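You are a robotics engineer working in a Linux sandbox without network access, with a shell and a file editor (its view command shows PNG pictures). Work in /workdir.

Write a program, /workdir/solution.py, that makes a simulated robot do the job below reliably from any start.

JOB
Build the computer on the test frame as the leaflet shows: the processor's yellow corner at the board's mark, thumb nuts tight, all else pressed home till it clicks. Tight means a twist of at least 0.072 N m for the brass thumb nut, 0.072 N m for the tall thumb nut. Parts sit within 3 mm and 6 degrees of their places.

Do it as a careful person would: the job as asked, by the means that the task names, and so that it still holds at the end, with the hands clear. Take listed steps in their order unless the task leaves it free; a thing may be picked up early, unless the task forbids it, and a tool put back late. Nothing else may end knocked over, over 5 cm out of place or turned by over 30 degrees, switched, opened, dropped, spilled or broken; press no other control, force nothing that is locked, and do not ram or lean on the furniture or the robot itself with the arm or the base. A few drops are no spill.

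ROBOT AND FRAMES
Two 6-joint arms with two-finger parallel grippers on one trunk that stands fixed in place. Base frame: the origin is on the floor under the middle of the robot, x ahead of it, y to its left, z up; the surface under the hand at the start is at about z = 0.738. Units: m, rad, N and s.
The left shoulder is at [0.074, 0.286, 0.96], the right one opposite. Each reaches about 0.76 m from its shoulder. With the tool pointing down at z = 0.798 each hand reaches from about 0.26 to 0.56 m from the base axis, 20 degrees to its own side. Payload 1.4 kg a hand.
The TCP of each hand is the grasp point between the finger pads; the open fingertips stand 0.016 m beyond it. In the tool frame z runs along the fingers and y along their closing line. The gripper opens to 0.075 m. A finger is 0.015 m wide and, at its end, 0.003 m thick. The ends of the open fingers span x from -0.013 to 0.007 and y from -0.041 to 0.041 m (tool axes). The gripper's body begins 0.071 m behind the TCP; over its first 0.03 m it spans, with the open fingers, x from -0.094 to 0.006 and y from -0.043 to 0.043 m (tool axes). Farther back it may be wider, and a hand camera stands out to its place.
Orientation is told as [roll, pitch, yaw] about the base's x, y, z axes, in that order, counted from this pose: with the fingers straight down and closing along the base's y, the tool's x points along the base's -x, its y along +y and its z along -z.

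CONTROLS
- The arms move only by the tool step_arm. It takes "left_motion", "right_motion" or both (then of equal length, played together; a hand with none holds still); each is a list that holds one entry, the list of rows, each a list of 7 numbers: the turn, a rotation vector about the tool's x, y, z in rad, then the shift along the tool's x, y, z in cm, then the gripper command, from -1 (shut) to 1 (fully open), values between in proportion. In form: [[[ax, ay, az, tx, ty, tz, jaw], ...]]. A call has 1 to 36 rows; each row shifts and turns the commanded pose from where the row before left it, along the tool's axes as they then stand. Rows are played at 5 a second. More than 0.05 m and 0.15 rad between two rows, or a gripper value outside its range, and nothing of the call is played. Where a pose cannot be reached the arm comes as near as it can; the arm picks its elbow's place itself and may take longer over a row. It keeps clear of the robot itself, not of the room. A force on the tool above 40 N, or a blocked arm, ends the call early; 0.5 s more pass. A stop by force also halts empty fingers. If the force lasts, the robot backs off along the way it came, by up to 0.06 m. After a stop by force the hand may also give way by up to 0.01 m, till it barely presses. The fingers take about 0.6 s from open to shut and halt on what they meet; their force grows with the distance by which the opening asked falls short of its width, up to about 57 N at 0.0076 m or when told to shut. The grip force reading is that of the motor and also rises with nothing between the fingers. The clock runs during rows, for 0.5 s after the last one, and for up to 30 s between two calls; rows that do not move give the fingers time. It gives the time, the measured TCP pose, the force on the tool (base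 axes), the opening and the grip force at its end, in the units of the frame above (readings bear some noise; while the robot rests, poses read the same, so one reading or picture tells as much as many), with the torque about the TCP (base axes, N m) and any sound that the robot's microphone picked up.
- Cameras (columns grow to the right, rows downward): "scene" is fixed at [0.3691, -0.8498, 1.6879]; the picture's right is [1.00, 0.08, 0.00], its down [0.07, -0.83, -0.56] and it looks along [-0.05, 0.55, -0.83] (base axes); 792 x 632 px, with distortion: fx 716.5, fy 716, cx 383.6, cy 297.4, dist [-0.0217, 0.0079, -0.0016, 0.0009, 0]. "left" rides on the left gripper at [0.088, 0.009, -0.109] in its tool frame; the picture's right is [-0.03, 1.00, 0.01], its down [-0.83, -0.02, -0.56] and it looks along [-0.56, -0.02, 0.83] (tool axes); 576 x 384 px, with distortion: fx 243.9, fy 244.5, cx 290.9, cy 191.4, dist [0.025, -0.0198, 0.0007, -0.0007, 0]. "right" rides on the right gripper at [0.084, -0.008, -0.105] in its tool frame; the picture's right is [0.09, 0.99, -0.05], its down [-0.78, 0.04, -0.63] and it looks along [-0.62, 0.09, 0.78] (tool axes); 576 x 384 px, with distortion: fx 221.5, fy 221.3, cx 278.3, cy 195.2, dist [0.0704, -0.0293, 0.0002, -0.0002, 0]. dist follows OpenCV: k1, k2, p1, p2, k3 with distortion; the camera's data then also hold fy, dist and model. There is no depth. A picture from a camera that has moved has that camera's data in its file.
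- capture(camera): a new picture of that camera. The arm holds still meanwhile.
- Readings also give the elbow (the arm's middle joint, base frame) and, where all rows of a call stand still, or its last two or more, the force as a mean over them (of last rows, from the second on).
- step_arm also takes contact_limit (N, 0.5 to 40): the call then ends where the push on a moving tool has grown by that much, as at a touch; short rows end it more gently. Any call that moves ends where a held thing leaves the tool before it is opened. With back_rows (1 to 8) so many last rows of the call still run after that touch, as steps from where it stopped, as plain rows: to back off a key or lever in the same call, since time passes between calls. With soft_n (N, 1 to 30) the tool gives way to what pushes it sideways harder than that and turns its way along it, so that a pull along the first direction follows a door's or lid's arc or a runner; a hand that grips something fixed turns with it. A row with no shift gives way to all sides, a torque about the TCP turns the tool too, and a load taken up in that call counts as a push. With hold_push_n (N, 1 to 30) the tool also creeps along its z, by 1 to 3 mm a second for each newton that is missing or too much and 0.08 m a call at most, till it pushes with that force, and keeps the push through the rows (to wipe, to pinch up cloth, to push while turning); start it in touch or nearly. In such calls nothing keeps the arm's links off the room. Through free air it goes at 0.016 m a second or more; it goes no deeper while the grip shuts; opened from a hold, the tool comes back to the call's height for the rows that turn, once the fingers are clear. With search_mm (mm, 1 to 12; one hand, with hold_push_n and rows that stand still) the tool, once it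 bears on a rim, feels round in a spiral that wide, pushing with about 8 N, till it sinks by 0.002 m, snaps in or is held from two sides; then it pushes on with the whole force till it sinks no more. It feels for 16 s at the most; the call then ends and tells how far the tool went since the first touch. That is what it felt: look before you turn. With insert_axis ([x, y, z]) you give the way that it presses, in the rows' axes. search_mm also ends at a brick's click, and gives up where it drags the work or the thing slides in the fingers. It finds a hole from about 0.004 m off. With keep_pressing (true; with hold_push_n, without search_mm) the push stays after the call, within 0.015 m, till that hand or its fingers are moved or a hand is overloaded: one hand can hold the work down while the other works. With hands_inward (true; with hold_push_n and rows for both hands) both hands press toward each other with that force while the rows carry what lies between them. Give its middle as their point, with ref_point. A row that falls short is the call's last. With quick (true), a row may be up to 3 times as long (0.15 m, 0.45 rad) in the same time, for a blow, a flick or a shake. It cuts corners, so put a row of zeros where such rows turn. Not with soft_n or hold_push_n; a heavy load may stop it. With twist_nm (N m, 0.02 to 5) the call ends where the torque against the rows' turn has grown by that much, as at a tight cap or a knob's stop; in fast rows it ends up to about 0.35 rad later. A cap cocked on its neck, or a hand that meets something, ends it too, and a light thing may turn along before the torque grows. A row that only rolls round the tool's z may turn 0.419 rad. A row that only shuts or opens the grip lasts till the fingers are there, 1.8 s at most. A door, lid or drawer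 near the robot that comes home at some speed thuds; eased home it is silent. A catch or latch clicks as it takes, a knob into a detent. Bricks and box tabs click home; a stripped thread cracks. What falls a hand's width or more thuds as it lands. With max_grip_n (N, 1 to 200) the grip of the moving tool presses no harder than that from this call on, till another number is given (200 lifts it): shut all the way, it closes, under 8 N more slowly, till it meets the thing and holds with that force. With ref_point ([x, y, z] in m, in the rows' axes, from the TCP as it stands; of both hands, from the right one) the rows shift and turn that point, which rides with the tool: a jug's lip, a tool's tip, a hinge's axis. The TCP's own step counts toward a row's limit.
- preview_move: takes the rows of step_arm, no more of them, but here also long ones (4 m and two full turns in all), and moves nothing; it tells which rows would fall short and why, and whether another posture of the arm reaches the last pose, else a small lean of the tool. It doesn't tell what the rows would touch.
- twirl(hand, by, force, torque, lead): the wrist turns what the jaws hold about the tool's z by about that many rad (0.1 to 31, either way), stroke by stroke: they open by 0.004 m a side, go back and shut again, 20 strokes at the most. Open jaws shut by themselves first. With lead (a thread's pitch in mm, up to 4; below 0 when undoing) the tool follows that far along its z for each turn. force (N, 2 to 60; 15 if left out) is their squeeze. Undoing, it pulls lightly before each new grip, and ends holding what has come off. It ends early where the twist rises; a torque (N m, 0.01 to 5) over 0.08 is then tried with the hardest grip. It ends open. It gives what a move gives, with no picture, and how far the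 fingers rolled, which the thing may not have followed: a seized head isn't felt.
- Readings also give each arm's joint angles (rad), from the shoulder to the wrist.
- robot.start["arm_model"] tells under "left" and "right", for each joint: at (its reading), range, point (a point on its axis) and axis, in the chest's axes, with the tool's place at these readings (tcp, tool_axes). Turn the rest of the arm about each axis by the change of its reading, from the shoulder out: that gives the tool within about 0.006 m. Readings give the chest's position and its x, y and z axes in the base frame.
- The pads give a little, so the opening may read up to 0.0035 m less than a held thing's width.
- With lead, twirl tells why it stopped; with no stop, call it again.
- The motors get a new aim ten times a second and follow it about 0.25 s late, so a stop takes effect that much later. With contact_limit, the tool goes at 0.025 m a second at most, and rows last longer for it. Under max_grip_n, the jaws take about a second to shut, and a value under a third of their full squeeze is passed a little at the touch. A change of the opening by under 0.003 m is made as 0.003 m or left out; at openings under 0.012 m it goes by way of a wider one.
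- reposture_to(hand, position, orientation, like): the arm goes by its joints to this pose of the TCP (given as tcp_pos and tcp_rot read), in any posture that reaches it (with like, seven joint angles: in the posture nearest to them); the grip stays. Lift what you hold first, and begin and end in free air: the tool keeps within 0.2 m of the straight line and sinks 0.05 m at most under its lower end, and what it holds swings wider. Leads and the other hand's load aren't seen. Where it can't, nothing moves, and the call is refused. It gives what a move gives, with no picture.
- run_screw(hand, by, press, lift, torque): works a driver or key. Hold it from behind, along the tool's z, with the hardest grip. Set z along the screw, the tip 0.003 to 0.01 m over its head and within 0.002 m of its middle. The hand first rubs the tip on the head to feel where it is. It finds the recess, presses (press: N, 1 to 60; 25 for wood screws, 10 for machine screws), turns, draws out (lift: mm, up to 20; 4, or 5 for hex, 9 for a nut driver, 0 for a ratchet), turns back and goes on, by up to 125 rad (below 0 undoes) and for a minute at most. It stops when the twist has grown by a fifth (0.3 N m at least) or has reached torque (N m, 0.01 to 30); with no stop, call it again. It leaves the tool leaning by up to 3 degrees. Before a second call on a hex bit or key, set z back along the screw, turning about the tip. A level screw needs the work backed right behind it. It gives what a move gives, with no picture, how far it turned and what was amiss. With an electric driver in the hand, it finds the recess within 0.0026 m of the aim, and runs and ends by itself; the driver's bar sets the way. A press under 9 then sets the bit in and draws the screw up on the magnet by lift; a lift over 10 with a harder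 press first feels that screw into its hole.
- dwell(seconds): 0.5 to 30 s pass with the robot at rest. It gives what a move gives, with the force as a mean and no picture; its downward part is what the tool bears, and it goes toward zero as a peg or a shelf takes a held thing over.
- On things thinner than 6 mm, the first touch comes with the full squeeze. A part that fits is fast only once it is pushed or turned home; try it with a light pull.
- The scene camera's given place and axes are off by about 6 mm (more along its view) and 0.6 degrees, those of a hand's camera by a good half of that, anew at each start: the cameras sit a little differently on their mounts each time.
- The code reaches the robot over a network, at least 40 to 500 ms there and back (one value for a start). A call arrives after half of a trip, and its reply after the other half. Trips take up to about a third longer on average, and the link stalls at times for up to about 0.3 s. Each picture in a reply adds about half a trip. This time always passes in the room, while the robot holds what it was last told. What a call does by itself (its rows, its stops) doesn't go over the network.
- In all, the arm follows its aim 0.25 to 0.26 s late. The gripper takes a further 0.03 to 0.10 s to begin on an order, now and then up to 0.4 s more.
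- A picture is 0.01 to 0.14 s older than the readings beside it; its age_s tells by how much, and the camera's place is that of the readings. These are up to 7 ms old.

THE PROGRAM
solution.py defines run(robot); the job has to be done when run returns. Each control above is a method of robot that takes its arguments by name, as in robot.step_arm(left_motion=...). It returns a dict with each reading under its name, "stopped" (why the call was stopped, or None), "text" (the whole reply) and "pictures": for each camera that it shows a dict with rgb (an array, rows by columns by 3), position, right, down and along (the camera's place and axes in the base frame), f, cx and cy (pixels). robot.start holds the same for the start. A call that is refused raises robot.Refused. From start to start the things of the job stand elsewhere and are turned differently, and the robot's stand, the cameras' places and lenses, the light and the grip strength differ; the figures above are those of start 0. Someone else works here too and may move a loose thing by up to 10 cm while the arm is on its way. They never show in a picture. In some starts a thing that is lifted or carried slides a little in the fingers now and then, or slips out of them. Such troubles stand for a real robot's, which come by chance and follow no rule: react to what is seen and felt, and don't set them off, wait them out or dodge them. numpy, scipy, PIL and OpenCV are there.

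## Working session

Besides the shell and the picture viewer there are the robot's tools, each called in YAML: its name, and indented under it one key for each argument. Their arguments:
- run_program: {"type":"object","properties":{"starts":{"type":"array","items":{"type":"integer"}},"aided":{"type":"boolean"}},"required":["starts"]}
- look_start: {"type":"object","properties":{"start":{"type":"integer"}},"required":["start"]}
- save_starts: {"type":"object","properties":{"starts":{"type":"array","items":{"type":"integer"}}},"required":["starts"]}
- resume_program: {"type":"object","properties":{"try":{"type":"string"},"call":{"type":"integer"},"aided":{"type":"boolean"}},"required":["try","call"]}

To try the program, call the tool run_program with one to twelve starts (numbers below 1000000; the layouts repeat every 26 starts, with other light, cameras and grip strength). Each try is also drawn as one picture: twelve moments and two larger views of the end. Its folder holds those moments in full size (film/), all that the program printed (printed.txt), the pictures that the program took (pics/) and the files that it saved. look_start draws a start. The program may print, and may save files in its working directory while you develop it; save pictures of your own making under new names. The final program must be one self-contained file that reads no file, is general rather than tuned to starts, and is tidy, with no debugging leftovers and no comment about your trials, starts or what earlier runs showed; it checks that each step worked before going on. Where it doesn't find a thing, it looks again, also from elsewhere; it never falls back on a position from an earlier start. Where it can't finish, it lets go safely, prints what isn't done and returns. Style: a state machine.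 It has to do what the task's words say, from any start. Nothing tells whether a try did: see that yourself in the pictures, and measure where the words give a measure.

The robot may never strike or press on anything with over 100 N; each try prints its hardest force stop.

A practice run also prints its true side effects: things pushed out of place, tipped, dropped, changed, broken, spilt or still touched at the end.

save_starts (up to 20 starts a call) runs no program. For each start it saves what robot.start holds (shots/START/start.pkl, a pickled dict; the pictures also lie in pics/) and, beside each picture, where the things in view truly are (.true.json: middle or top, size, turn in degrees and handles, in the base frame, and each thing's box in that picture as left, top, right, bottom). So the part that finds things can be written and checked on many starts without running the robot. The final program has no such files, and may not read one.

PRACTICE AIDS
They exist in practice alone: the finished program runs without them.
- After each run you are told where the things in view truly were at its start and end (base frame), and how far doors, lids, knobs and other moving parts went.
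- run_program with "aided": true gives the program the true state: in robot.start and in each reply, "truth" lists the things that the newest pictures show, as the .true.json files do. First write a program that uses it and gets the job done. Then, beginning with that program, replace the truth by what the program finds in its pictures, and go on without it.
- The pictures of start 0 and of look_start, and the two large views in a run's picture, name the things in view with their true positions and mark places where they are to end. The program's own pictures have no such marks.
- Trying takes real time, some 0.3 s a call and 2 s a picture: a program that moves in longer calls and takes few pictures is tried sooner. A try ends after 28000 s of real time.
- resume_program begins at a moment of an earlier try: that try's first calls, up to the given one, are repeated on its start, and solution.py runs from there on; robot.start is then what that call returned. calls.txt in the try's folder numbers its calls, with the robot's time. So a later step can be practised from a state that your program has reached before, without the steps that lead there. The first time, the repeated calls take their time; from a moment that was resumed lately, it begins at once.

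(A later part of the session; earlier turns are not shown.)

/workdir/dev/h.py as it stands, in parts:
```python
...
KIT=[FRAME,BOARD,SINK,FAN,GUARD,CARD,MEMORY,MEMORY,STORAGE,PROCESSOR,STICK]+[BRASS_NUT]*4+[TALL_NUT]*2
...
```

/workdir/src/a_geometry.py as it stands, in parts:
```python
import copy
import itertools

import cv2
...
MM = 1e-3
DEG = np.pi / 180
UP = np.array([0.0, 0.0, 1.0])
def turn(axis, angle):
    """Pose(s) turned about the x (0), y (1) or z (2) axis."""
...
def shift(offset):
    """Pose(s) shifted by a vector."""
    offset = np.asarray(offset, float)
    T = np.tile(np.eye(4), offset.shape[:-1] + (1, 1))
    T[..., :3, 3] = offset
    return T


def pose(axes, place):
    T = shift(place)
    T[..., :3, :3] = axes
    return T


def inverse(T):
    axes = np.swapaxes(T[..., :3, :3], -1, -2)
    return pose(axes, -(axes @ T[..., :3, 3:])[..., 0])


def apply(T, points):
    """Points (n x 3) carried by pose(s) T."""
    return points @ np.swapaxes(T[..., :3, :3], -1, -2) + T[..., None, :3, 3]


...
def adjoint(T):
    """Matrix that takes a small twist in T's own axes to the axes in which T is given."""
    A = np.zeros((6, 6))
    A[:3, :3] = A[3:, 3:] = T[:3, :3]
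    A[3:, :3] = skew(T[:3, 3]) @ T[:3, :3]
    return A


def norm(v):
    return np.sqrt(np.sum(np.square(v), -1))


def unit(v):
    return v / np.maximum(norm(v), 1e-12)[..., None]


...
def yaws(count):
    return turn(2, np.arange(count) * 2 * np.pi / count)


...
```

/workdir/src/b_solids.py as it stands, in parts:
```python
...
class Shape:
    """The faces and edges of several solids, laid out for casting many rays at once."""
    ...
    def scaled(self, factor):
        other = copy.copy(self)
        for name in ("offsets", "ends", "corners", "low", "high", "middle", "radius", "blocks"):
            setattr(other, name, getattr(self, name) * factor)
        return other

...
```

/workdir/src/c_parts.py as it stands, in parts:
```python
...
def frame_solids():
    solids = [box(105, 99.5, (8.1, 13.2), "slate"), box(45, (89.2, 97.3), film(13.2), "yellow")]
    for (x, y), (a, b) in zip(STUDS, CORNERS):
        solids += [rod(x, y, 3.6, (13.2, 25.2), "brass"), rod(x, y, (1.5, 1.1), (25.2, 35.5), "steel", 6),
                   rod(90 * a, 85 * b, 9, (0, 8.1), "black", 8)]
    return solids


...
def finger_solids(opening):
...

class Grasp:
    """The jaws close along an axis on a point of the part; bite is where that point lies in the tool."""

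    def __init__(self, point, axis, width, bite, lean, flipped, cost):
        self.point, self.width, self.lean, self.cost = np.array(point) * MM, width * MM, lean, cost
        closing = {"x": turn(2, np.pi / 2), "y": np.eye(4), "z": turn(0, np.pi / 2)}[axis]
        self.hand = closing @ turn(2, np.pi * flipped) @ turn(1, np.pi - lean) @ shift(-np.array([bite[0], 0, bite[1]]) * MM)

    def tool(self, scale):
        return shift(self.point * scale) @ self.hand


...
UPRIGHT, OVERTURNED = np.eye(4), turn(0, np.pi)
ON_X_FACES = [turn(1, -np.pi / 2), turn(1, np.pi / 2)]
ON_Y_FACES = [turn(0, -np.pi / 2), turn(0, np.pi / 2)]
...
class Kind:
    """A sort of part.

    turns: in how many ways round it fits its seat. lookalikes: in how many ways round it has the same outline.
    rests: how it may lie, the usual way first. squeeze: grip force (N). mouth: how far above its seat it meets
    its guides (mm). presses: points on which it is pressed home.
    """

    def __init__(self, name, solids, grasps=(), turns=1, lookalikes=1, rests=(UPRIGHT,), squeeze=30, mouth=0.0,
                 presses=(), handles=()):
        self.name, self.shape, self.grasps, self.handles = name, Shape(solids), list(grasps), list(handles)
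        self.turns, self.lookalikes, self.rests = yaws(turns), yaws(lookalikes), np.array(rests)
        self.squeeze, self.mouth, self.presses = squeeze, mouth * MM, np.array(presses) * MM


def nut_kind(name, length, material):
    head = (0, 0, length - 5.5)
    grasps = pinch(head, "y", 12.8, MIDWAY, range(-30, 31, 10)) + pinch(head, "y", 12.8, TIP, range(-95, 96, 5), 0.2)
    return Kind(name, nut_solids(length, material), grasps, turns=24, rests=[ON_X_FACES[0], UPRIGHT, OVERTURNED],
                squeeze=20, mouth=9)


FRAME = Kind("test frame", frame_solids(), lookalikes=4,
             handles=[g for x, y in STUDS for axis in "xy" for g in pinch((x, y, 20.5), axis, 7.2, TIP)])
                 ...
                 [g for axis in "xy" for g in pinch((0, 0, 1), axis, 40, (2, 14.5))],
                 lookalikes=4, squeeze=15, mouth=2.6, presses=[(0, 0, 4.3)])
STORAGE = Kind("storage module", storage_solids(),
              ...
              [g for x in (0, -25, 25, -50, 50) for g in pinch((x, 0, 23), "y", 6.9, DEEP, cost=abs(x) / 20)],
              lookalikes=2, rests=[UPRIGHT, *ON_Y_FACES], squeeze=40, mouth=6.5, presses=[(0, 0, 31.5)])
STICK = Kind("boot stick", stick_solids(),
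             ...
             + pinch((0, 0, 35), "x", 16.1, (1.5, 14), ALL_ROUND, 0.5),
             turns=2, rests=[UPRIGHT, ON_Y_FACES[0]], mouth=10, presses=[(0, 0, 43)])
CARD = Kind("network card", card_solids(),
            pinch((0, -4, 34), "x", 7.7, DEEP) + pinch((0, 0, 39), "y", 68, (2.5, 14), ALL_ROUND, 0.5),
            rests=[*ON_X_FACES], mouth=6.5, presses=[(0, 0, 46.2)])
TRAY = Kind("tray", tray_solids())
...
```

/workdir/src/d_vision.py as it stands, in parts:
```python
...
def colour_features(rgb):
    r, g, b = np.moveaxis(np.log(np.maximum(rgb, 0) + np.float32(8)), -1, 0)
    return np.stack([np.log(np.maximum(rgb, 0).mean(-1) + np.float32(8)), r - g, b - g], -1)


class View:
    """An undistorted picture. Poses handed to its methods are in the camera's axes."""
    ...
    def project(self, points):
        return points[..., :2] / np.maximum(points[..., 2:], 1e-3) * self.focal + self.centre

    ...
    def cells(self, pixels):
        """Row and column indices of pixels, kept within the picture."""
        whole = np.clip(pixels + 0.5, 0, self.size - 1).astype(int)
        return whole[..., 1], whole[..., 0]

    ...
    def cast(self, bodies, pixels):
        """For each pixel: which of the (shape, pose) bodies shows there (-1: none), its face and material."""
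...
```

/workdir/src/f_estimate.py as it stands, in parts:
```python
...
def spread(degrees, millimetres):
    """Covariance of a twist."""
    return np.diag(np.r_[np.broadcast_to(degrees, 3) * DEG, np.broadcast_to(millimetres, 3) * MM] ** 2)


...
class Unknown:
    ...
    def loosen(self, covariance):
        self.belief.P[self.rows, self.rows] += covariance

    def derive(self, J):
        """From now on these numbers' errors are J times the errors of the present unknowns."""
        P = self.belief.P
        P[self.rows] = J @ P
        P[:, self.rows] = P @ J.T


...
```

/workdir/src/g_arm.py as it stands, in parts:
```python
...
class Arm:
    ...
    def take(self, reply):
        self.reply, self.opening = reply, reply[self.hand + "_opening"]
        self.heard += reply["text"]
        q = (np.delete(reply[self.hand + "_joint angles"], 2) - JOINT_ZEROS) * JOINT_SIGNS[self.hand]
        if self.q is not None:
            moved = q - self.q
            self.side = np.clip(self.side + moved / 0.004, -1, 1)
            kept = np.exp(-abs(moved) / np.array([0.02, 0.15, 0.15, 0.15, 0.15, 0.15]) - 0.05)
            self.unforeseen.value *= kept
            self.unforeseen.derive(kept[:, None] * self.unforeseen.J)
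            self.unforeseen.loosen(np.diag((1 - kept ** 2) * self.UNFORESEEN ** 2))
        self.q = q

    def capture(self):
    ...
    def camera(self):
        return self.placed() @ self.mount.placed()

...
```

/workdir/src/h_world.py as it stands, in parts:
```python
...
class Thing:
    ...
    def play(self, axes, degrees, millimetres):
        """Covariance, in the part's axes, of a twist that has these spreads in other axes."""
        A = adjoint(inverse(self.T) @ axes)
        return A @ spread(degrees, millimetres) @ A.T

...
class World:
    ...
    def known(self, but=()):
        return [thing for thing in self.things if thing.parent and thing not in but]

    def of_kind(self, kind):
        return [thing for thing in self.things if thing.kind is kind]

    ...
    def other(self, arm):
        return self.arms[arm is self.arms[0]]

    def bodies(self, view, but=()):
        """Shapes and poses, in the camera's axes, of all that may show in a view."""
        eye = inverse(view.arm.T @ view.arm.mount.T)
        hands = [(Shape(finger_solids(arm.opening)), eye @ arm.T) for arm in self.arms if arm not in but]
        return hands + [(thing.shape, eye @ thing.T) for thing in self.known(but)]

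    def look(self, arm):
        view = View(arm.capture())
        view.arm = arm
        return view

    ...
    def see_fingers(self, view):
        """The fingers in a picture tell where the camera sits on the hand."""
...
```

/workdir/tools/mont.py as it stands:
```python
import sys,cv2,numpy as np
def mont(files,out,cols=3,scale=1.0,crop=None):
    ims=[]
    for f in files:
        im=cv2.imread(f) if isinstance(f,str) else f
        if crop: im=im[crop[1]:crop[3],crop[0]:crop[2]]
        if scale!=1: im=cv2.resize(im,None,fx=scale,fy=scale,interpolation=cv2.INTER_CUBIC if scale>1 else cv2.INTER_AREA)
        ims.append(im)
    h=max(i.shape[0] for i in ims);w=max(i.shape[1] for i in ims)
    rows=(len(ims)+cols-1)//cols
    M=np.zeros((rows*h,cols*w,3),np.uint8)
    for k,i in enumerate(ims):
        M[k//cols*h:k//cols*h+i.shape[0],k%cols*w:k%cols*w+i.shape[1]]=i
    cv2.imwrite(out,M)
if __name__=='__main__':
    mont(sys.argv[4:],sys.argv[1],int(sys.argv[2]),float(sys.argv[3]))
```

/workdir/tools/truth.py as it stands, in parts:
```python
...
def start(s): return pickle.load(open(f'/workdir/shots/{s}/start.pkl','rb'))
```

run_program:
  starts: [106,109,114,118,124]
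  aided: true

```text
start 106: the program ran to its end; ended at 53 s after 36 calls; force stops 0; side effects: none; picture: runs/025_start106/film.png
truly, at the start (base frame, m): test frame middle [0.52, 0.021, 0.766], turned -130.0 degrees; mainboard middle [0.762, 0.15, 0.763], turned -146.0 degrees; processor middle [0.325, -0.021, 0.761], turned 23.0 degrees; heat sink middle [0.364, -0.109, 0.766], turned -158.0 degrees; brass thumb nut middle [0.262, -0.037, 0.754], turned 102.0 degrees; brass thumb nut middle [0.61, 0.299, 0.754], turned 89.0 degrees; brass thumb nut middle [0.683, 0.411, 0.754], turned -108.0 degrees; brass thumb nut middle [0.217, -0.08, 0.754], turned -12.0 degrees; storage module middle [0.259, -0.257, 0.755], turned -172.0 degrees; tall thumb nut middle [0.575, 0.229, 0.754], turned 173.0 degrees; tall thumb nut middle [0.657, 0.285, 0.754], turned 46.0 degrees; cooling fan middle [0.26, -0.434, 0.755], turned 12.0 degrees; fan guard middle [0.319, -0.189, 0.753], turned -26.0 degrees; memory module middle [0.46, -0.205, 0.768], turned -143.0 degrees; memory module middle [0.48, -0.232, 0.768], turned 37.0 degrees; network card middle [0.408, -0.372, 0.753], turned -143.0 degrees
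truly, at the end (base frame, m): test frame middle [0.52, 0.021, 0.766], turned -130.0 degrees; mainboard middle [0.762, 0.15, 0.763], turned -146.0 degrees; processor middle [0.325, -0.021, 0.761], turned 23.0 degrees; heat sink middle [0.364, -0.109, 0.766], turned -158.0 degrees; brass thumb nut middle [0.262, -0.037, 0.754], turned 102.0 degrees; brass thumb nut middle [0.61, 0.299, 0.754], turned 89.0 degrees; brass thumb nut middle [0.683, 0.411, 0.754], turned -108.0 degrees; brass thumb nut middle [0.217, -0.08, 0.754], turned -12.0 degrees; storage module middle [0.259, -0.257, 0.755], turned -172.0 degrees; tall thumb nut middle [0.575, 0.229, 0.754], turned 173.0 degrees; tall thumb nut middle [0.657, 0.285, 0.754], turned 46.0 degrees; cooling fan middle [0.26, -0.434, 0.755], turned 12.0 degrees; fan guard middle [0.319, -0.189, 0.753], turned -26.0 degrees; memory module middle [0.46, -0.205, 0.768], turned -143.0 degrees; memory module middle [0.48, -0.232, 0.768], turned 37.0 degrees; network card middle [0.408, -0.372, 0.753], turned -143.0 degrees

start 109: the program ran to its end; ended at 53 s after 36 calls; force stops 0; side effects: none; picture: runs/025_start109/film.png
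truly, at the start (base frame, m): test frame middle [0.476, -0.232, 0.749], turned -119.0 degrees; mainboard middle [0.616, -0.018, 0.747], turned -137.0 degrees; processor middle [0.231, -0.306, 0.745], turned -134.0 degrees; heat sink middle [0.333, -0.639, 0.749], turned 153.0 degrees; brass thumb nut middle [0.19, -0.366, 0.738], turned 71.0 degrees; brass thumb nut middle [0.448, 0.066, 0.738], turned 2.0 degrees; brass thumb nut middle [0.452, 0.132, 0.738], turned -129.0 degrees; brass thumb nut middle [0.619, 0.129, 0.738], turned 99.0 degrees; tall thumb nut middle [0.274, -0.477, 0.738], turned 110.0 degrees; tall thumb nut middle [0.394, 0.037, 0.738], turned -141.0 degrees; cooling fan middle [0.324, -0.155, 0.739], turned 18.0 degrees; fan guard middle [0.296, -0.411, 0.737], turned 156.0 degrees; memory module middle [0.397, -0.446, 0.751], turned 65.0 degrees; memory module middle [0.425, -0.459, 0.751], turned 65.0 degrees; network card middle [0.523, -0.517, 0.736], turned -57.0 degrees; yellow boot stick middle [0.348, -0.456, 0.756], turned -108.0 degrees
truly, at the end (base frame, m): test frame middle [0.476, -0.232, 0.749], turned -119.0 degrees; mainboard middle [0.616, -0.018, 0.747], turned -137.0 degrees; processor middle [0.231, -0.306, 0.745], turned -134.0 degrees; heat sink middle [0.333, -0.639, 0.749], turned 153.0 degrees; brass thumb nut middle [0.19, -0.366, 0.738], turned 71.0 degrees; brass thumb nut middle [0.448, 0.066, 0.738], turned 2.0 degrees; brass thumb nut middle [0.452, 0.132, 0.738], turned -129.0 degrees; brass thumb nut middle [0.619, 0.129, 0.738], turned 99.0 degrees; tall thumb nut middle [0.274, -0.477, 0.738], turned 110.0 degrees; tall thumb nut middle [0.394, 0.037, 0.738], turned -141.0 degrees; cooling fan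 middle [0.324, -0.155, 0.739], turned 18.0 degrees; fan guard middle [0.296, -0.411, 0.737], turned 156.0 degrees; memory module middle [0.397, -0.446, 0.751], turned 65.0 degrees; memory module middle [0.425, -0.459, 0.751], turned 65.0 degrees; network card middle [0.523, -0.517, 0.736], turned -57.0 degrees; yellow boot stick middle [0.348, -0.456, 0.756], turned -108.0 degrees

start 114: the program ran to its end; ended at 54 s after 36 calls; force stops 0; side effects: none; picture: runs/025_start114/film.png
truly, at the start (base frame, m): test frame middle [0.472, 0.342, 0.762], turned 45.0 degrees; mainboard middle [0.506, 0.641, 0.76], turned -138.0 degrees; processor middle [0.414, 0.04, 0.758], turned 82.0 degrees; heat sink middle [0.509, 0.095, 0.762], turned -73.0 degrees; brass thumb nut middle [0.314, 0.278, 0.751], turned 69.0 degrees; brass thumb nut middle [0.425, -0.05, 0.751], turned -158.0 degrees; brass thumb nut middle [0.308, 0.511, 0.751], turned -122.0 degrees; brass thumb nut middle [0.218, 0.567, 0.751], turned 43.0 degrees; storage module middle [0.477, -0.145, 0.752], turned -82.0 degrees; tall thumb nut middle [0.341, 0.541, 0.751], turned -166.0 degrees; tall thumb nut middle [0.531, -0.05, 0.751], turned -64.0 degrees; cooling fan middle [0.583, -0.157, 0.752], turned 0.0 degrees; fan guard middle [0.648, -0.031, 0.75], turned 47.0 degrees; memory module middle [0.617, 0.141, 0.764], turned 104.0 degrees; memory module middle [0.647, 0.148, 0.764], turned 104.0 degrees; network card middle [0.381, 0.131, 0.75], turned 166.0 degrees
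truly, at the end (base frame, m): test frame middle [0.472, 0.342, 0.762], turned 45.0 degrees; mainboard middle [0.506, 0.641, 0.76], turned -138.0 degrees; processor middle [0.414, 0.04, 0.758], turned 82.0 degrees; heat sink middle [0.509, 0.095, 0.762], turned -73.0 degrees; brass thumb nut middle [0.314, 0.278, 0.751], turned 69.0 degrees; brass thumb nut middle [0.425, -0.05, 0.751], turned -158.0 degrees; brass thumb nut middle [0.308, 0.511, 0.751], turned -122.0 degrees; brass thumb nut middle [0.218, 0.567, 0.751], turned 43.0 degrees; storage module middle [0.477, -0.145, 0.752], turned -82.0 degrees; tall thumb nut middle [0.341, 0.541, 0.751], turned -166.0 degrees; tall thumb nut middle [0.531, -0.05, 0.751], turned -64.0 degrees; cooling fan middle [0.583, -0.157, 0.752], turned 0.0 degrees; fan guard middle [0.648, -0.031, 0.75], turned 47.0 degrees; memory module middle [0.617, 0.141, 0.764], turned 104.0 degrees; memory module middle [0.647, 0.148, 0.764], turned 104.0 degrees; network card middle [0.381, 0.131, 0.75], turned 166.0 degrees

start 118: the program ran to its end; ended at 52 s after 36 calls; force stops 0; side effects: none; picture: runs/025_start118/film.png
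truly, at the start (base frame, m): test frame middle [0.53, 0.086, 0.767], turned -75.0 degrees; mainboard middle [0.57, 0.368, 0.764], turned 72.0 degrees; processor middle [0.707, -0.233, 0.762], turned -59.0 degrees; heat sink middle [0.454, -0.216, 0.766], turned -85.0 degrees; brass thumb nut middle [0.417, 0.37, 0.756], turned -21.0 degrees; brass thumb nut middle [0.425, -0.332, 0.756], turned -122.0 degrees; brass thumb nut middle [0.405, -0.401, 0.756], turned -76.0 degrees; brass thumb nut middle [0.417, 0.26, 0.756], turned -82.0 degrees; storage module middle [0.38, -0.213, 0.756], turned 42.0 degrees; tall thumb nut middle [0.397, 0.035, 0.755], turned -126.0 degrees; tall thumb nut middle [0.395, 0.307, 0.755], turned 41.0 degrees; cooling fan middle [0.427, -0.103, 0.756], turned 49.0 degrees; fan guard middle [0.56, -0.439, 0.754], turned 168.0 degrees; memory module middle [0.573, -0.126, 0.769], turned 79.0 degrees; memory module middle [0.61, -0.145, 0.769], turned -96.0 degrees; network card middle [0.531, -0.311, 0.754], turned -30.0 degrees
truly, at the end (base frame, m): test frame middle [0.53, 0.086, 0.767], turned -75.0 degrees; mainboard middle [0.57, 0.368, 0.764], turned 72.0 degrees; processor middle [0.707, -0.233, 0.762], turned -59.0 degrees; heat sink middle [0.454, -0.216, 0.766], turned -85.0 degrees; brass thumb nut middle [0.417, 0.37, 0.756], turned -21.0 degrees; brass thumb nut middle [0.425, -0.332, 0.756], turned -122.0 degrees; brass thumb nut middle [0.417, 0.26, 0.756], turned -82.0 degrees; storage module middle [0.38, -0.213, 0.756], turned 42.0 degrees; tall thumb nut middle [0.397, 0.035, 0.755], turned -126.0 degrees; tall thumb nut middle [0.395, 0.307, 0.755], turned 41.0 degrees; cooling fan middle [0.427, -0.103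, 0.756], turned 49.0 degrees; fan guard middle [0.56, -0.439, 0.754], turned 168.0 degrees; memory module middle [0.573, -0.126, 0.769], turned 79.0 degrees; memory module middle [0.61, -0.145, 0.769], turned -96.0 degrees; network card middle [0.531, -0.311, 0.754], turned -30.0 degrees; yellow boot stick middle [0.528, -0.2, 0.774], turned 88.0 degrees

start 124: the program ran to its end; ended at 60 s after 36 calls; force stops 0; side effects: none; picture: runs/025_start124/film.png
truly, at the start (base frame, m): test frame middle [0.542, 0.063, 0.757], turned -71.0 degrees; mainboard middle [0.601, 0.475, 0.755], turned 53.0 degrees; processor middle [0.432, -0.152, 0.753], turned 75.0 degrees; heat sink middle [0.521, -0.136, 0.757], turned -81.0 degrees; brass thumb nut middle [0.586, -0.26, 0.746], turned -139.0 degrees; brass thumb nut middle [0.454, 0.283, 0.746], turned -147.0 degrees; brass thumb nut middle [0.517, 0.226, 0.746], turned 90.0 degrees; brass thumb nut middle [0.425, 0.311, 0.746], turned 20.0 degrees; storage module middle [0.468, 0.193, 0.747], turned -58.0 degrees; tall thumb nut middle [0.424, -0.051, 0.746], turned -86.0 degrees; tall thumb nut middle [0.414, -0.267, 0.746], turned -150.0 degrees; cooling fan middle [0.537, -0.331, 0.747], turned -151.0 degrees; fan guard middle [0.623, -0.36, 0.745], turned 61.0 degrees; memory module middle [0.654, -0.129, 0.759], turned 80.0 degrees; memory module middle [0.684, -0.134, 0.759], turned 80.0 degrees; network card middle [0.76, -0.178, 0.745], turned -45.0 degrees
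truly, at the end (base frame, m): test frame middle [0.542, 0.063, 0.757], turned -71.0 degrees; mainboard middle [0.601, 0.475, 0.755], turned 53.0 degrees; processor middle [0.432, -0.152, 0.753], turned 75.0 degrees; heat sink middle [0.521, -0.136, 0.757], turned -81.0 degrees; brass thumb nut middle [0.586, -0.26, 0.746], turned -139.0 degrees; brass thumb nut middle [0.454, 0.283, 0.746], turned -147.0 degrees; brass thumb nut middle [0.517, 0.226, 0.746], turned 90.0 degrees; brass thumb nut middle [0.425, 0.311, 0.746], turned 20.0 degrees; storage module middle [0.468, 0.193, 0.747], turned -58.0 degrees; tall thumb nut middle [0.424, -0.051, 0.746], turned -86.0 degrees; tall thumb nut middle [0.414, -0.267, 0.746], turned -150.0 degrees; cooling fan middle [0.537, -0.331, 0.747], turned -151.0 degrees; fan guard middle [0.623, -0.36, 0.745], turned 61.0 degrees; memory module middle [0.654, -0.129, 0.759], turned 80.0 degrees; memory module middle [0.684, -0.134, 0.759], turned 80.0 degrees; network card middle [0.76, -0.178, 0.745], turned -45.0 degrees
```

```bash
cd /workdir && rm -rf runs/025*/pics && python - <<'P'
import re
def sub(f,a,b,n=1):
    s=open(f).read(); assert a in s,(f,a); open(f,'w').write(s.replace(a,b,n))
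sub('src/a_geometry.py','import copy\n','import copy\nimport functools\n')
sub('src/c_parts.py','''class Grasp:''','''def hand_solids(opening):
    """The fingers and, roughly, what else of a hand may hide things."""
    half = opening / MM / 2
    roots = [box((-90, 8), (side * (half - 1), side * (half + 28)), (-75, -38), "finger") for side in (-1, 1)]
    return finger_solids(opening) + roots + [box((-98, 8), 46, (-210, -58), "finger")]


class Grasp:''')
sub('src/c_parts.py','''    turns: in how many ways round it fits its seat. lookalikes: in how many ways round it has the same outline.
    rests: how it may lie, the usual way first. squeeze: grip force (N). mouth: how far above its seat it meets
    its guides (mm). presses: points on which it is pressed home.
    """

    def __init__(self, name, solids, grasps=(), turns=1, lookalikes=1, rests=(UPRIGHT,), squeeze=30, mouth=0.0,
                 presses=(), handles=()):
        self.name, self.shape, self.grasps, self.handles = name, Shape(solids), list(grasps), list(handles)
        self.turns, self.lookalikes, self.rests = yaws(turns), yaws(lookalikes), np.array(rests)
        self.squeeze, self.mouth, self.presses = squeeze, mouth * MM, np.array(presses) * MM
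''','''    turns: in how many ways round it fits its seat. lookalikes: turns about its middle that hardly change its
    outline. rests: how it is laid out; tumbles: how else it may lie after a fall; perch: how high its holder
    keeps it (mm). squeeze: grip force (N). mouth: how far above its seat it meets its guides (mm).
    presses: points on which it is pressed home.
    """

    def __init__(self, name, solids, grasps=(), turns=1, lookalikes=(), rests=(UPRIGHT,), tumbles=(), perch=0.0,
                 squeeze=30, mouth=0.0, presses=(), handles=()):
        self.name, self.shape, self.grasps, self.handles = name, Shape(solids), list(grasps), list(handles)
        self.turns, self.rests, self.usual_rests = yaws(turns), np.array([*rests, *tumbles]), len(rests)
        self.lookalikes = shift(self.shape.middle) @ np.array([UPRIGHT, *lookalikes]) @ shift(-self.shape.middle)
        self.perch, self.squeeze, self.mouth, self.presses = perch * MM, squeeze, mouth * MM, np.array(presses) * MM
''')
sub('src/c_parts.py','''turns=24, rests=[ON_X_FACES[0], UPRIGHT, OVERTURNED],
                squeeze=20, mouth=9)''','''turns=24, lookalikes=[OVERTURNED],
                rests=[ON_X_FACES[0], UPRIGHT], tumbles=[OVERTURNED], squeeze=20, mouth=9)''')
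sub('src/c_parts.py','frame_solids(), lookalikes=4','frame_solids(), lookalikes=yaws(4)[1:]')
sub('src/c_parts.py','lookalikes=4, squeeze=15','lookalikes=yaws(4)[1:], perch=11.2, squeeze=15')
sub('src/c_parts.py','lookalikes=2, rests=[UPRIGHT, *ON_Y_FACES], squeeze=40, mouth=6.5, presses','lookalikes=yaws(2)[1:], tumbles=ON_Y_FACES, perch=3.5, squeeze=40, mouth=6.5,\n              presses')
sub('src/c_parts.py','turns=2, rests=[UPRIGHT, ON_Y_FACES[0]]','turns=2, tumbles=ON_Y_FACES[:1], perch=3.5')
sub('src/c_parts.py','rests=[*ON_X_FACES]','lookalikes=[turn(1, np.pi)], rests=ON_X_FACES')
sub('src/g_arm.py','''            kept = np.exp(-abs(moved) / np.array([0.02, 0.15, 0.15, 0.15, 0.15, 0.15]) - 0.05)
            self.unforeseen.value *= kept
            self.unforeseen.derive(kept[:, None] * self.unforeseen.J)
            self.unforeseen.loosen(np.diag((1 - kept ** 2) * self.UNFORESEEN ** 2))
        self.q = q
''','''            self.fade(np.exp(-abs(moved) / np.array([0.02, 0.15, 0.15, 0.15, 0.15, 0.15]) - 0.05))
        self.q = q

    def fade(self, kept):
        """Keep only these shares of the errors that belong to one posture."""
        self.unforeseen.value *= kept
        self.unforeseen.derive(kept[:, None] * self.unforeseen.J)
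        self.unforeseen.loosen(np.diag((1 - kept ** 2) * self.UNFORESEEN ** 2))
''')
P
cat > tools/sub.py <<'P'
def sub(f,a,b,n=1):
    f=f if '/' in f else __import__('glob').glob(f'/workdir/src/{f}_*.py')[0]
    s=open(f).read(); assert a in s,(f,a); open(f,'w').write(s.replace(a,b,n))
P
git init -q . 2>/dev/null; cat > .gitignore <<'P'
*
!src/
!src/*.py
!dev/
!dev/*.py
!tools/
!tools/*.py
!tools/*.sh
P
git add -A >/dev/null 2>&1; git commit -qm wip 2>&1 | tail -1; which git
cat >> src/d_vision.py <<'P'


# ---------------------------------------------------------------------------------------------
# Spotting a part anywhere on the table by the pattern of its colours
# ---------------------------------------------------------------------------------------------

CELLS, SPAN = 20, 1.25
ELEVATIONS = np.array([24, 31, 40, 50, 62, 78]) * DEG


def square_grid(count):
    line = ((np.arange(count) + 0.5) * 2 / count - 1) * SPAN
    return np.stack(np.meshgrid(line, line), -1).reshape(-1, 2)


def telling_materials(shape):
    return np.setdiff1d(shape.material, [MATERIAL["mirror"]])


def memberships(view, features, materials):
    """For each colour, how likely it is each of these materials rather than the table or something else."""
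    odds = np.exp(view.likeness(features[..., None, :], np.r_[materials, 0]))
    return odds[..., :-1] / (odds.sum(-1, keepdims=True) + 1)


def contrast_weights(labels, counted):
    """Weights that score 1 where each material shows just at its labels, among the cells that are counted."""
    labels = labels * counted[:, None]
    centred = (labels - labels.sum(0) / max(counted.sum(), 1)) * counted[:, None]
    shares = np.sqrt(labels.sum(0))
    return centred / np.maximum((centred * labels).sum(0), 1) * shares / max(shares.sum(), 1)


@functools.cache
def stencils(kind, rest, elevation, remoteness):
    """Ways round in which a part may rest ahead of a camera, and the weights that pick each out.

    remoteness is the distance in radii of the part."""
    shape, materials = kind.shape, telling_materials(kind.shape)
    ways = yaws(36)[:max(36 // len(kind.turns), 1) if abs(kind.rests[rest][2, 2]) > 0.9 else 36] @ kind.rests[rest]
    sine, cosine = np.sin(elevation), np.cos(elevation)
    axes = np.array([[0, -1, 0], [-sine, 0, -cosine], [cosine, 0, -sine]])
    rays = np.c_[square_grid(2 * CELLS), np.full(4 * CELLS ** 2, remoteness)] @ axes
    weights = []
    for way in ways[:, :3, :3]:
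        nearness, face = shape.cast(shape.middle - remoteness * shape.radius * axes[2] @ way, rays @ way)
        shown = np.where(nearness > 0, shape.material[face], 0)[:, None] == np.r_[materials, MATERIAL["mirror"]]
        labels = shown.reshape(CELLS, 2, CELLS, 2, -1).mean((1, 3))
        counted = (cv2.dilate(labels.sum(-1), np.ones((5, 5))) > 0.3) & (labels[..., -1] < 0.5)
        weights.append(contrast_weights(labels[..., :-1].reshape(CELLS ** 2, -1), counted.ravel()).ravel())
    return ways, np.array(weights, np.float32)


def likely_poses(view, camera, kind, size, rests, level, open_pixels):
    """Poses in which a part may be resting at a level, with their scores, for a camera at a pose."""
    shape = kind.shape.scaled(size)
    shares = memberships(view, view.features, telling_materials(shape)) * open_pixels[..., None]
    height = camera[2, 3] - level - np.ptp(shape.corners @ kind.rests[rests[0]][2, :3]) / 2
    found = []
    for elevation in ELEVATIONS if height > 0.03 else ():
        remoteness = max(height / np.sin(elevation) / shape.radius, 1.5)
        cell = view.focal[0] * 2 * SPAN / CELLS / remoteness
        if cell < 0.5:
            continue
        soft = cv2.GaussianBlur(shares, (0, 0), 0.4 * cell).reshape(shares.shape)
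        step, wide = max(int(cell), 2), int(CELLS * cell / 3) + 1
        cover = cv2.blur(shares.sum(-1), (wide, wide))[::step, ::step]
        rays = unit(view.rays(np.argwhere(cover > 0.2)[:, ::-1] * step)) @ camera[:3, :3].T
        slopes = np.arcsin(-rays[:, 2])
        rays = rays[(ELEVATIONS[abs(slopes[:, None] - ELEVATIONS).argmin(1)] == elevation) & (slopes > 21 * DEG)]
        for batch in np.array_split(rays, len(rays) // 1500 + 1) if len(rays) else ():
            right = unit(np.cross(batch, UP))
            axes = (np.stack([right, np.cross(batch, right), batch], 1) @ camera[:3, :3]).astype(np.float32)
            pixels = view.project(np.c_[square_grid(CELLS), np.full(CELLS ** 2, remoteness)].astype(np.float32) @ axes)
            patches = cv2.remap(soft, pixels.astype(np.float32), None, cv2.INTER_NEAREST).reshape(len(batch), -1)
            for rest in rests:
                ways, weights = stencils(kind, rest, elevation, 1 / max(round(1 / remoteness, 1), 0.1))
                scores = patches @ weights.T
                for k in np.argsort(-scores.max(1))[:60]:
                    way = turn(2, np.arctan2(batch[k, 1], batch[k, 0])) @ ways[scores[k].argmax()]
                    drop = camera[2, 3] - level + ((shape.corners - shape.middle) @ way[2, :3]).min()
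                    middle = camera[:3, 3] - batch[k] * drop / batch[k, 2]
                    found.append((scores[k].max(), middle, way))
    chosen = []
    for score, middle, way in sorted(found, key=lambda entry: -entry[0]):
        if score > 0.2 and all(norm((middle - other) @ way[:3, :3] / (shape.high - shape.low + 0.02)) > 0.4 for other in chosen):
            chosen.append(middle)
            yield shift(middle) @ way @ shift(-shape.middle), score


def pixels_around(view, shape, T):
    """A square of pixels that covers a shape and its surroundings."""
    corners = np.clip(view.project(apply(T, shape.corners)), 0, view.size)
    middle, half = (corners.max(0) + corners.min(0)) / 2, np.ptp(corners, axis=0) / 2 + 1
    return (middle + square_grid(48) * half).reshape(48, 48, 2)


def colour_match(view, shape, T, others):
    """How clearly (0 to 1) the colours of a shape stand out at a pose."""
    pixels, materials = pixels_around(view, shape, T), telling_materials(shape)
    body, _, material = view.cast([(shape, T), *others], pixels)
    counted = cv2.dilate(np.uint8(body == 0), np.ones((9, 9))) * view.valid[view.cells(pixels)] * (material != MATERIAL["mirror"])
    labels = (material[..., None] == materials) & (body == 0)[..., None]
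    weights = contrast_weights(labels.reshape(48 * 48, -1), counted.ravel())
    return float(weights.ravel() @ memberships(view, view.features[view.cells(pixels)], materials).ravel())


def lookalike_evidence(view, shape, poses, others):
    """Log likelihoods of poses with much the same outline, from the pixels at which they differ."""
    pixels = pixels_around(view, shape, poses[0])
    materials = np.array([view.cast([(shape, T), *others], pixels)[2] for T in poses])
    differing = (materials != materials[0]).any(0) & view.valid[view.cells(pixels)]
    likeness = np.clip(view.likeness(view.features[view.cells(pixels[differing])], materials[:, differing]), -2, 2)
    return likeness.sum(1) * min(np.prod(pixels[1, 1] - pixels[0, 0]), 1)
P
python - <<'P'
import sys; sys.path.insert(0,'/workdir/tools')
from sub import sub
sub('d','''        features = colour_features(self.rgb[10:230:3, ::3]).reshape(-1, 3)
''','''        self.features = colour_features(cv2.GaussianBlur(self.rgb, (0, 0), 0.6))
        features = self.features[10:230:3, ::3].reshape(-1, 3)
''')
P
cat > dev/sv.py <<'P'
"""offline replay of a recorded survey"""
import sys; sys.path[:0]=['/workdir/dev','/workdir/tools']
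from h import *
import glob
class Still:
    def __init__(s,start): s.start=dict(start,text='',stopped=None); s.pic=start['pictures']
    def capture(s,camera): return dict(pictures=s.pic)
def load(n,kit):
    log,TT,st=pickle.load(open(sorted(glob.glob(f'/workdir/runs/*_start{n}/survey.pkl'))[-1],'rb'))
    rb=Still(st); w=World(rb,kit); views=[]
    for a in w.arms: w.see_fingers(w.look(a))
    for hand,q,side,op,oq,pic in log:
        a=w.arms[hand=='right']; a.q,a.side,a.opening=q,side,op; w.other(a).q=oq; rb.pic={hand:pic}; views.append(w.look(a))
    return w,views,TT
P
cat > /tmp/t1.py <<'P'
import sys; sys.path[:0]=['/workdir/dev']
from sv import *
from mont import mont
w,views,TT=load(109,KIT)
mont([v.rgb[:,:,::-1].clip(0,255).astype(np.uint8) for v in views[8:]],'/workdir/v/a.png',4,.62)
P
python /tmp/t1.py
```

```text
bash: line 293: git: command not foundwhich: no git in (/usr/local/sbin:/usr/local/bin:/usr/sbin:/usr/bin:/sbin:/bin)
```

View /workdir/v/a.png

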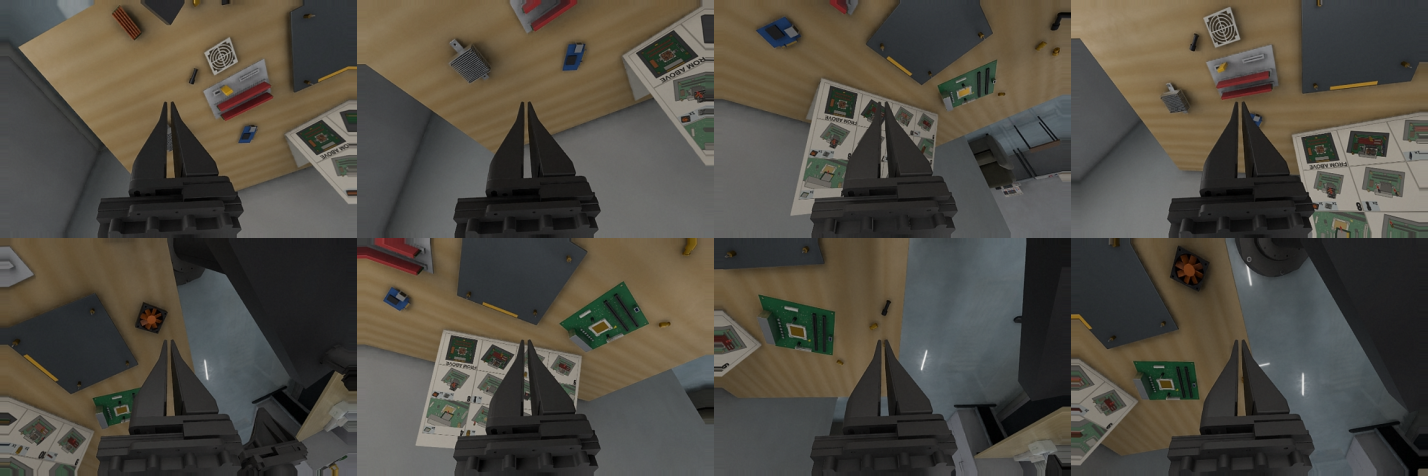

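```bash
cd /workdir && rm .gitignore; python - <<'P'
import sys; sys.path.insert(0,'/workdir/tools')
from sub import sub
sub('d','''    def cast(self, bodies, pixels):''','''    def uncovered(self, bodies):
        """Mask of the pixels at which none of these (shape, pose) bodies shows."""
        mask = np.uint8(self.valid)
        for shape, T in bodies:
            for block in shape.blocks:
                corners = apply(T, np.array(list(itertools.product(*block.T))))
                if corners[:, 2].max() > 0.01:
                    corners[:, 2] = np.maximum(corners[:, 2], 0.01)
                    cv2.fillConvexPoly(mask, cv2.convexHull(np.int32(self.project(corners).round())), 0)
        return mask

    def cast(self, bodies, pixels):''')
sub('f','''class Placed:''','''def play(T, axes, degrees, millimetres):
    """Covariance, in T's own axes, of a twist that has these spreads in other axes."""
    A = adjoint(inverse(T) @ axes)
    return A @ spread(degrees, millimetres) @ A.T


class Placed:''')
sub('h','''    def play(self, axes, degrees, millimetres):
        """Covariance, in the part's axes, of a twist that has these spreads in other axes."""
        A = adjoint(inverse(self.T) @ axes)
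        return A @ spread(degrees, millimetres) @ A.T
''','''    def play(self, axes, degrees, millimetres):
        return play(self.T, axes, degrees, millimetres)
''')
sub('h','''        hands = [(Shape(finger_solids(arm.opening)), eye @ arm.T) for arm in self.arms if arm not in but]
''','''        hands = [(shape, eye @ arm.T) for arm, shape in view.hands]
''')
sub('h','''        view = View(arm.capture())
        view.arm = arm
''','''        """A new picture, with the arms as they stand now."""
        view = View(arm.capture())
        view.hands = [(copy.copy(one), Shape(hand_solids(one.opening))) for one in (arm, self.other(arm))]
        view.arm = view.hands[0][0]
''')
P
cat > src/k_finding.py <<'P'


# ---------------------------------------------------------------------------------------------
# Finding the parts and the free table
# ---------------------------------------------------------------------------------------------

class Sighting:
    """A place in a view that looks like a part of some kind, lying in the pose `rest`."""

    def __init__(self, world, view, kind, rest):
        self.view, self.rest = view, rest
        shape, others, eye = kind.shape.scaled(world.size), world.bodies(view), inverse(view.arm.camera().T)
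        step = shape.radius / MM / 8 + 1
        doubt = play(rest, shift(apply(rest, shape.middle[None])[0]), (2, 2, 6), (step, step, 4))
        pixels = step * MM * view.focal[0] / norm((eye @ rest)[:3, 3])
        self.fit = Fit(view, shape, eye @ rest, doubt, others, [reach for reach in (20, 10, 5) if reach < 2.5 * pixels] + [3, 2])
        self.colour = colour_match(view, shape, self.fit.pose, others) if self.fit.quality > 0.3 else 0
        self.score = self.fit.quality * self.colour * min(self.fit.length / 50, 1) ** 0.5


def spot(world, view, kind, rests, level, count):
    hiding = world.bodies(view, [thing for thing in world.known() if thing.kind in (TRAY, CARRIER)])
    poses = likely_poses(view, view.arm.camera().T, kind, world.size, rests, level, view.uncovered(hiding))
    return [Sighting(world, view, kind, rest) for rest, _ in itertools.islice(poses, count)]
P
cat > /tmp/t1.py <<'P'
import sys; sys.path[:0]=['/workdir/dev']
from sv import *
n=int(sys.argv[1]); w,views,TT=load(n,KIT+[TRAY,CARRIER])
TRAY.name='slotted stand'
for kind in dict.fromkeys(KIT+[TRAY,CARRIER]):
    t0=time.time(); tr=np.array([t['centre'] for t in TT if kind.name in t['name']]).reshape(-1,3); good=[];bad=[]
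    for v in views:
        for s in spot(w,v,kind,range(kind.usual_rests),w.level+kind.perch,len(w.of_kind(kind))+1):
            m=apply(s.rest,kind.shape.middle[None])[0]
            (good if len(tr) and norm(tr-m).min()<.02+.12*norm(m-v.arm.T[:3,3]) else bad).append(s.score)
    f=lambda l:' '.join('%02d'%(100*x) for x in sorted(l)[::-1][:12])
    print(f'{kind.name[:10]:10s} {time.time()-t0:4.1f}s good {f(good)} | bad {f(bad)[:17]}')
P
python /tmp/t1.py 109 & python /tmp/t1.py 101 > /tmp/b.txt; wait; cat /tmp/b.txt
```

```text
test frame  2.8s good 50 49 48 44 13 13 | bad 00 00 00 00
mainboard   3.5s good 42 41 36 22 19 | bad 00 00 00 00 00
heat sink   4.4s good 21 17 04 | bad 05 04 04 03 03 00
cooling fa  3.4s good 31 25 06 | bad 
fan guard   4.3s good 47 42 | bad 08 07 07 07 06 06
network ca  5.5s good 50 42 37 28 | bad 00 00 00 00 00 00
memory mod  3.6s good 15 14 11 03 00 00 00 00 00 00 00 00 | bad 09 04 00 00 00 00
storage mo  3.3s good 16 | bad 06 02 02 01 01 00
processor   5.5s good  | bad 19 12 07 06 05 05
boot stick  5.0s good 28 23 12 11 10 00 | bad 16 09 00 00 00 00
brass thum  3.7s good 33 29 27 27 26 25 25 25 24 24 23 22 | bad 14 14 13 13 12 11
tall thumb  4.6s good 33 32 21 | bad 18 18 17 17 16 14
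slotted st  1.7s good  | bad 40 28 26 25 22 19
chip carri  2.4s good  | bad 17 15 15 14 14 13
test frame  3.4s good 50 49 46 45 41 12 11 00 | bad 00 00 00 00 00 00
mainboard   3.6s good 42 36 36 35 25 20 | bad 00 00 00 00 00 00
heat sink   4.2s good 22 20 16 11 10 04 | bad 08 08 07 07 06 06
cooling fa  3.6s good 24 23 17 17 13 | bad 07 07 06 05 00
fan guard   4.8s good 50 44 42 40 37 15 15 14 | bad 09 09 08 07 06 06
network ca  5.4s good 42 41 40 37 34 34 33 31 17 | bad 05 00 00 00 00 00
memory mod  3.6s good 28 28 10 08 07 05 03 00 00 00 00 00 | bad 00 00 00 00 00 00
storage mo  4.3s good 21 19 17 17 12 | bad 03 01 01 00 00 00
processor   4.9s good 19 14 14 14 13 07 | bad 17 15 13 12 10 09
boot stick  4.1s good 34 34 28 26 25 22 22 21 20 12 00 00 | bad 37 36 31 28 21 20
brass thum  3.2s good 42 41 37 37 36 36 35 35 35 34 30 24 | bad 13 11 11 10 10 09
tall thumb  4.6s good 37 36 35 34 33 | bad 22 20 19 15 15 15
slotted st  1.9s good  | bad 35 34 29 29 28 23
chip carri  2.7s good  | bad 26 25 25 20 20 17
```

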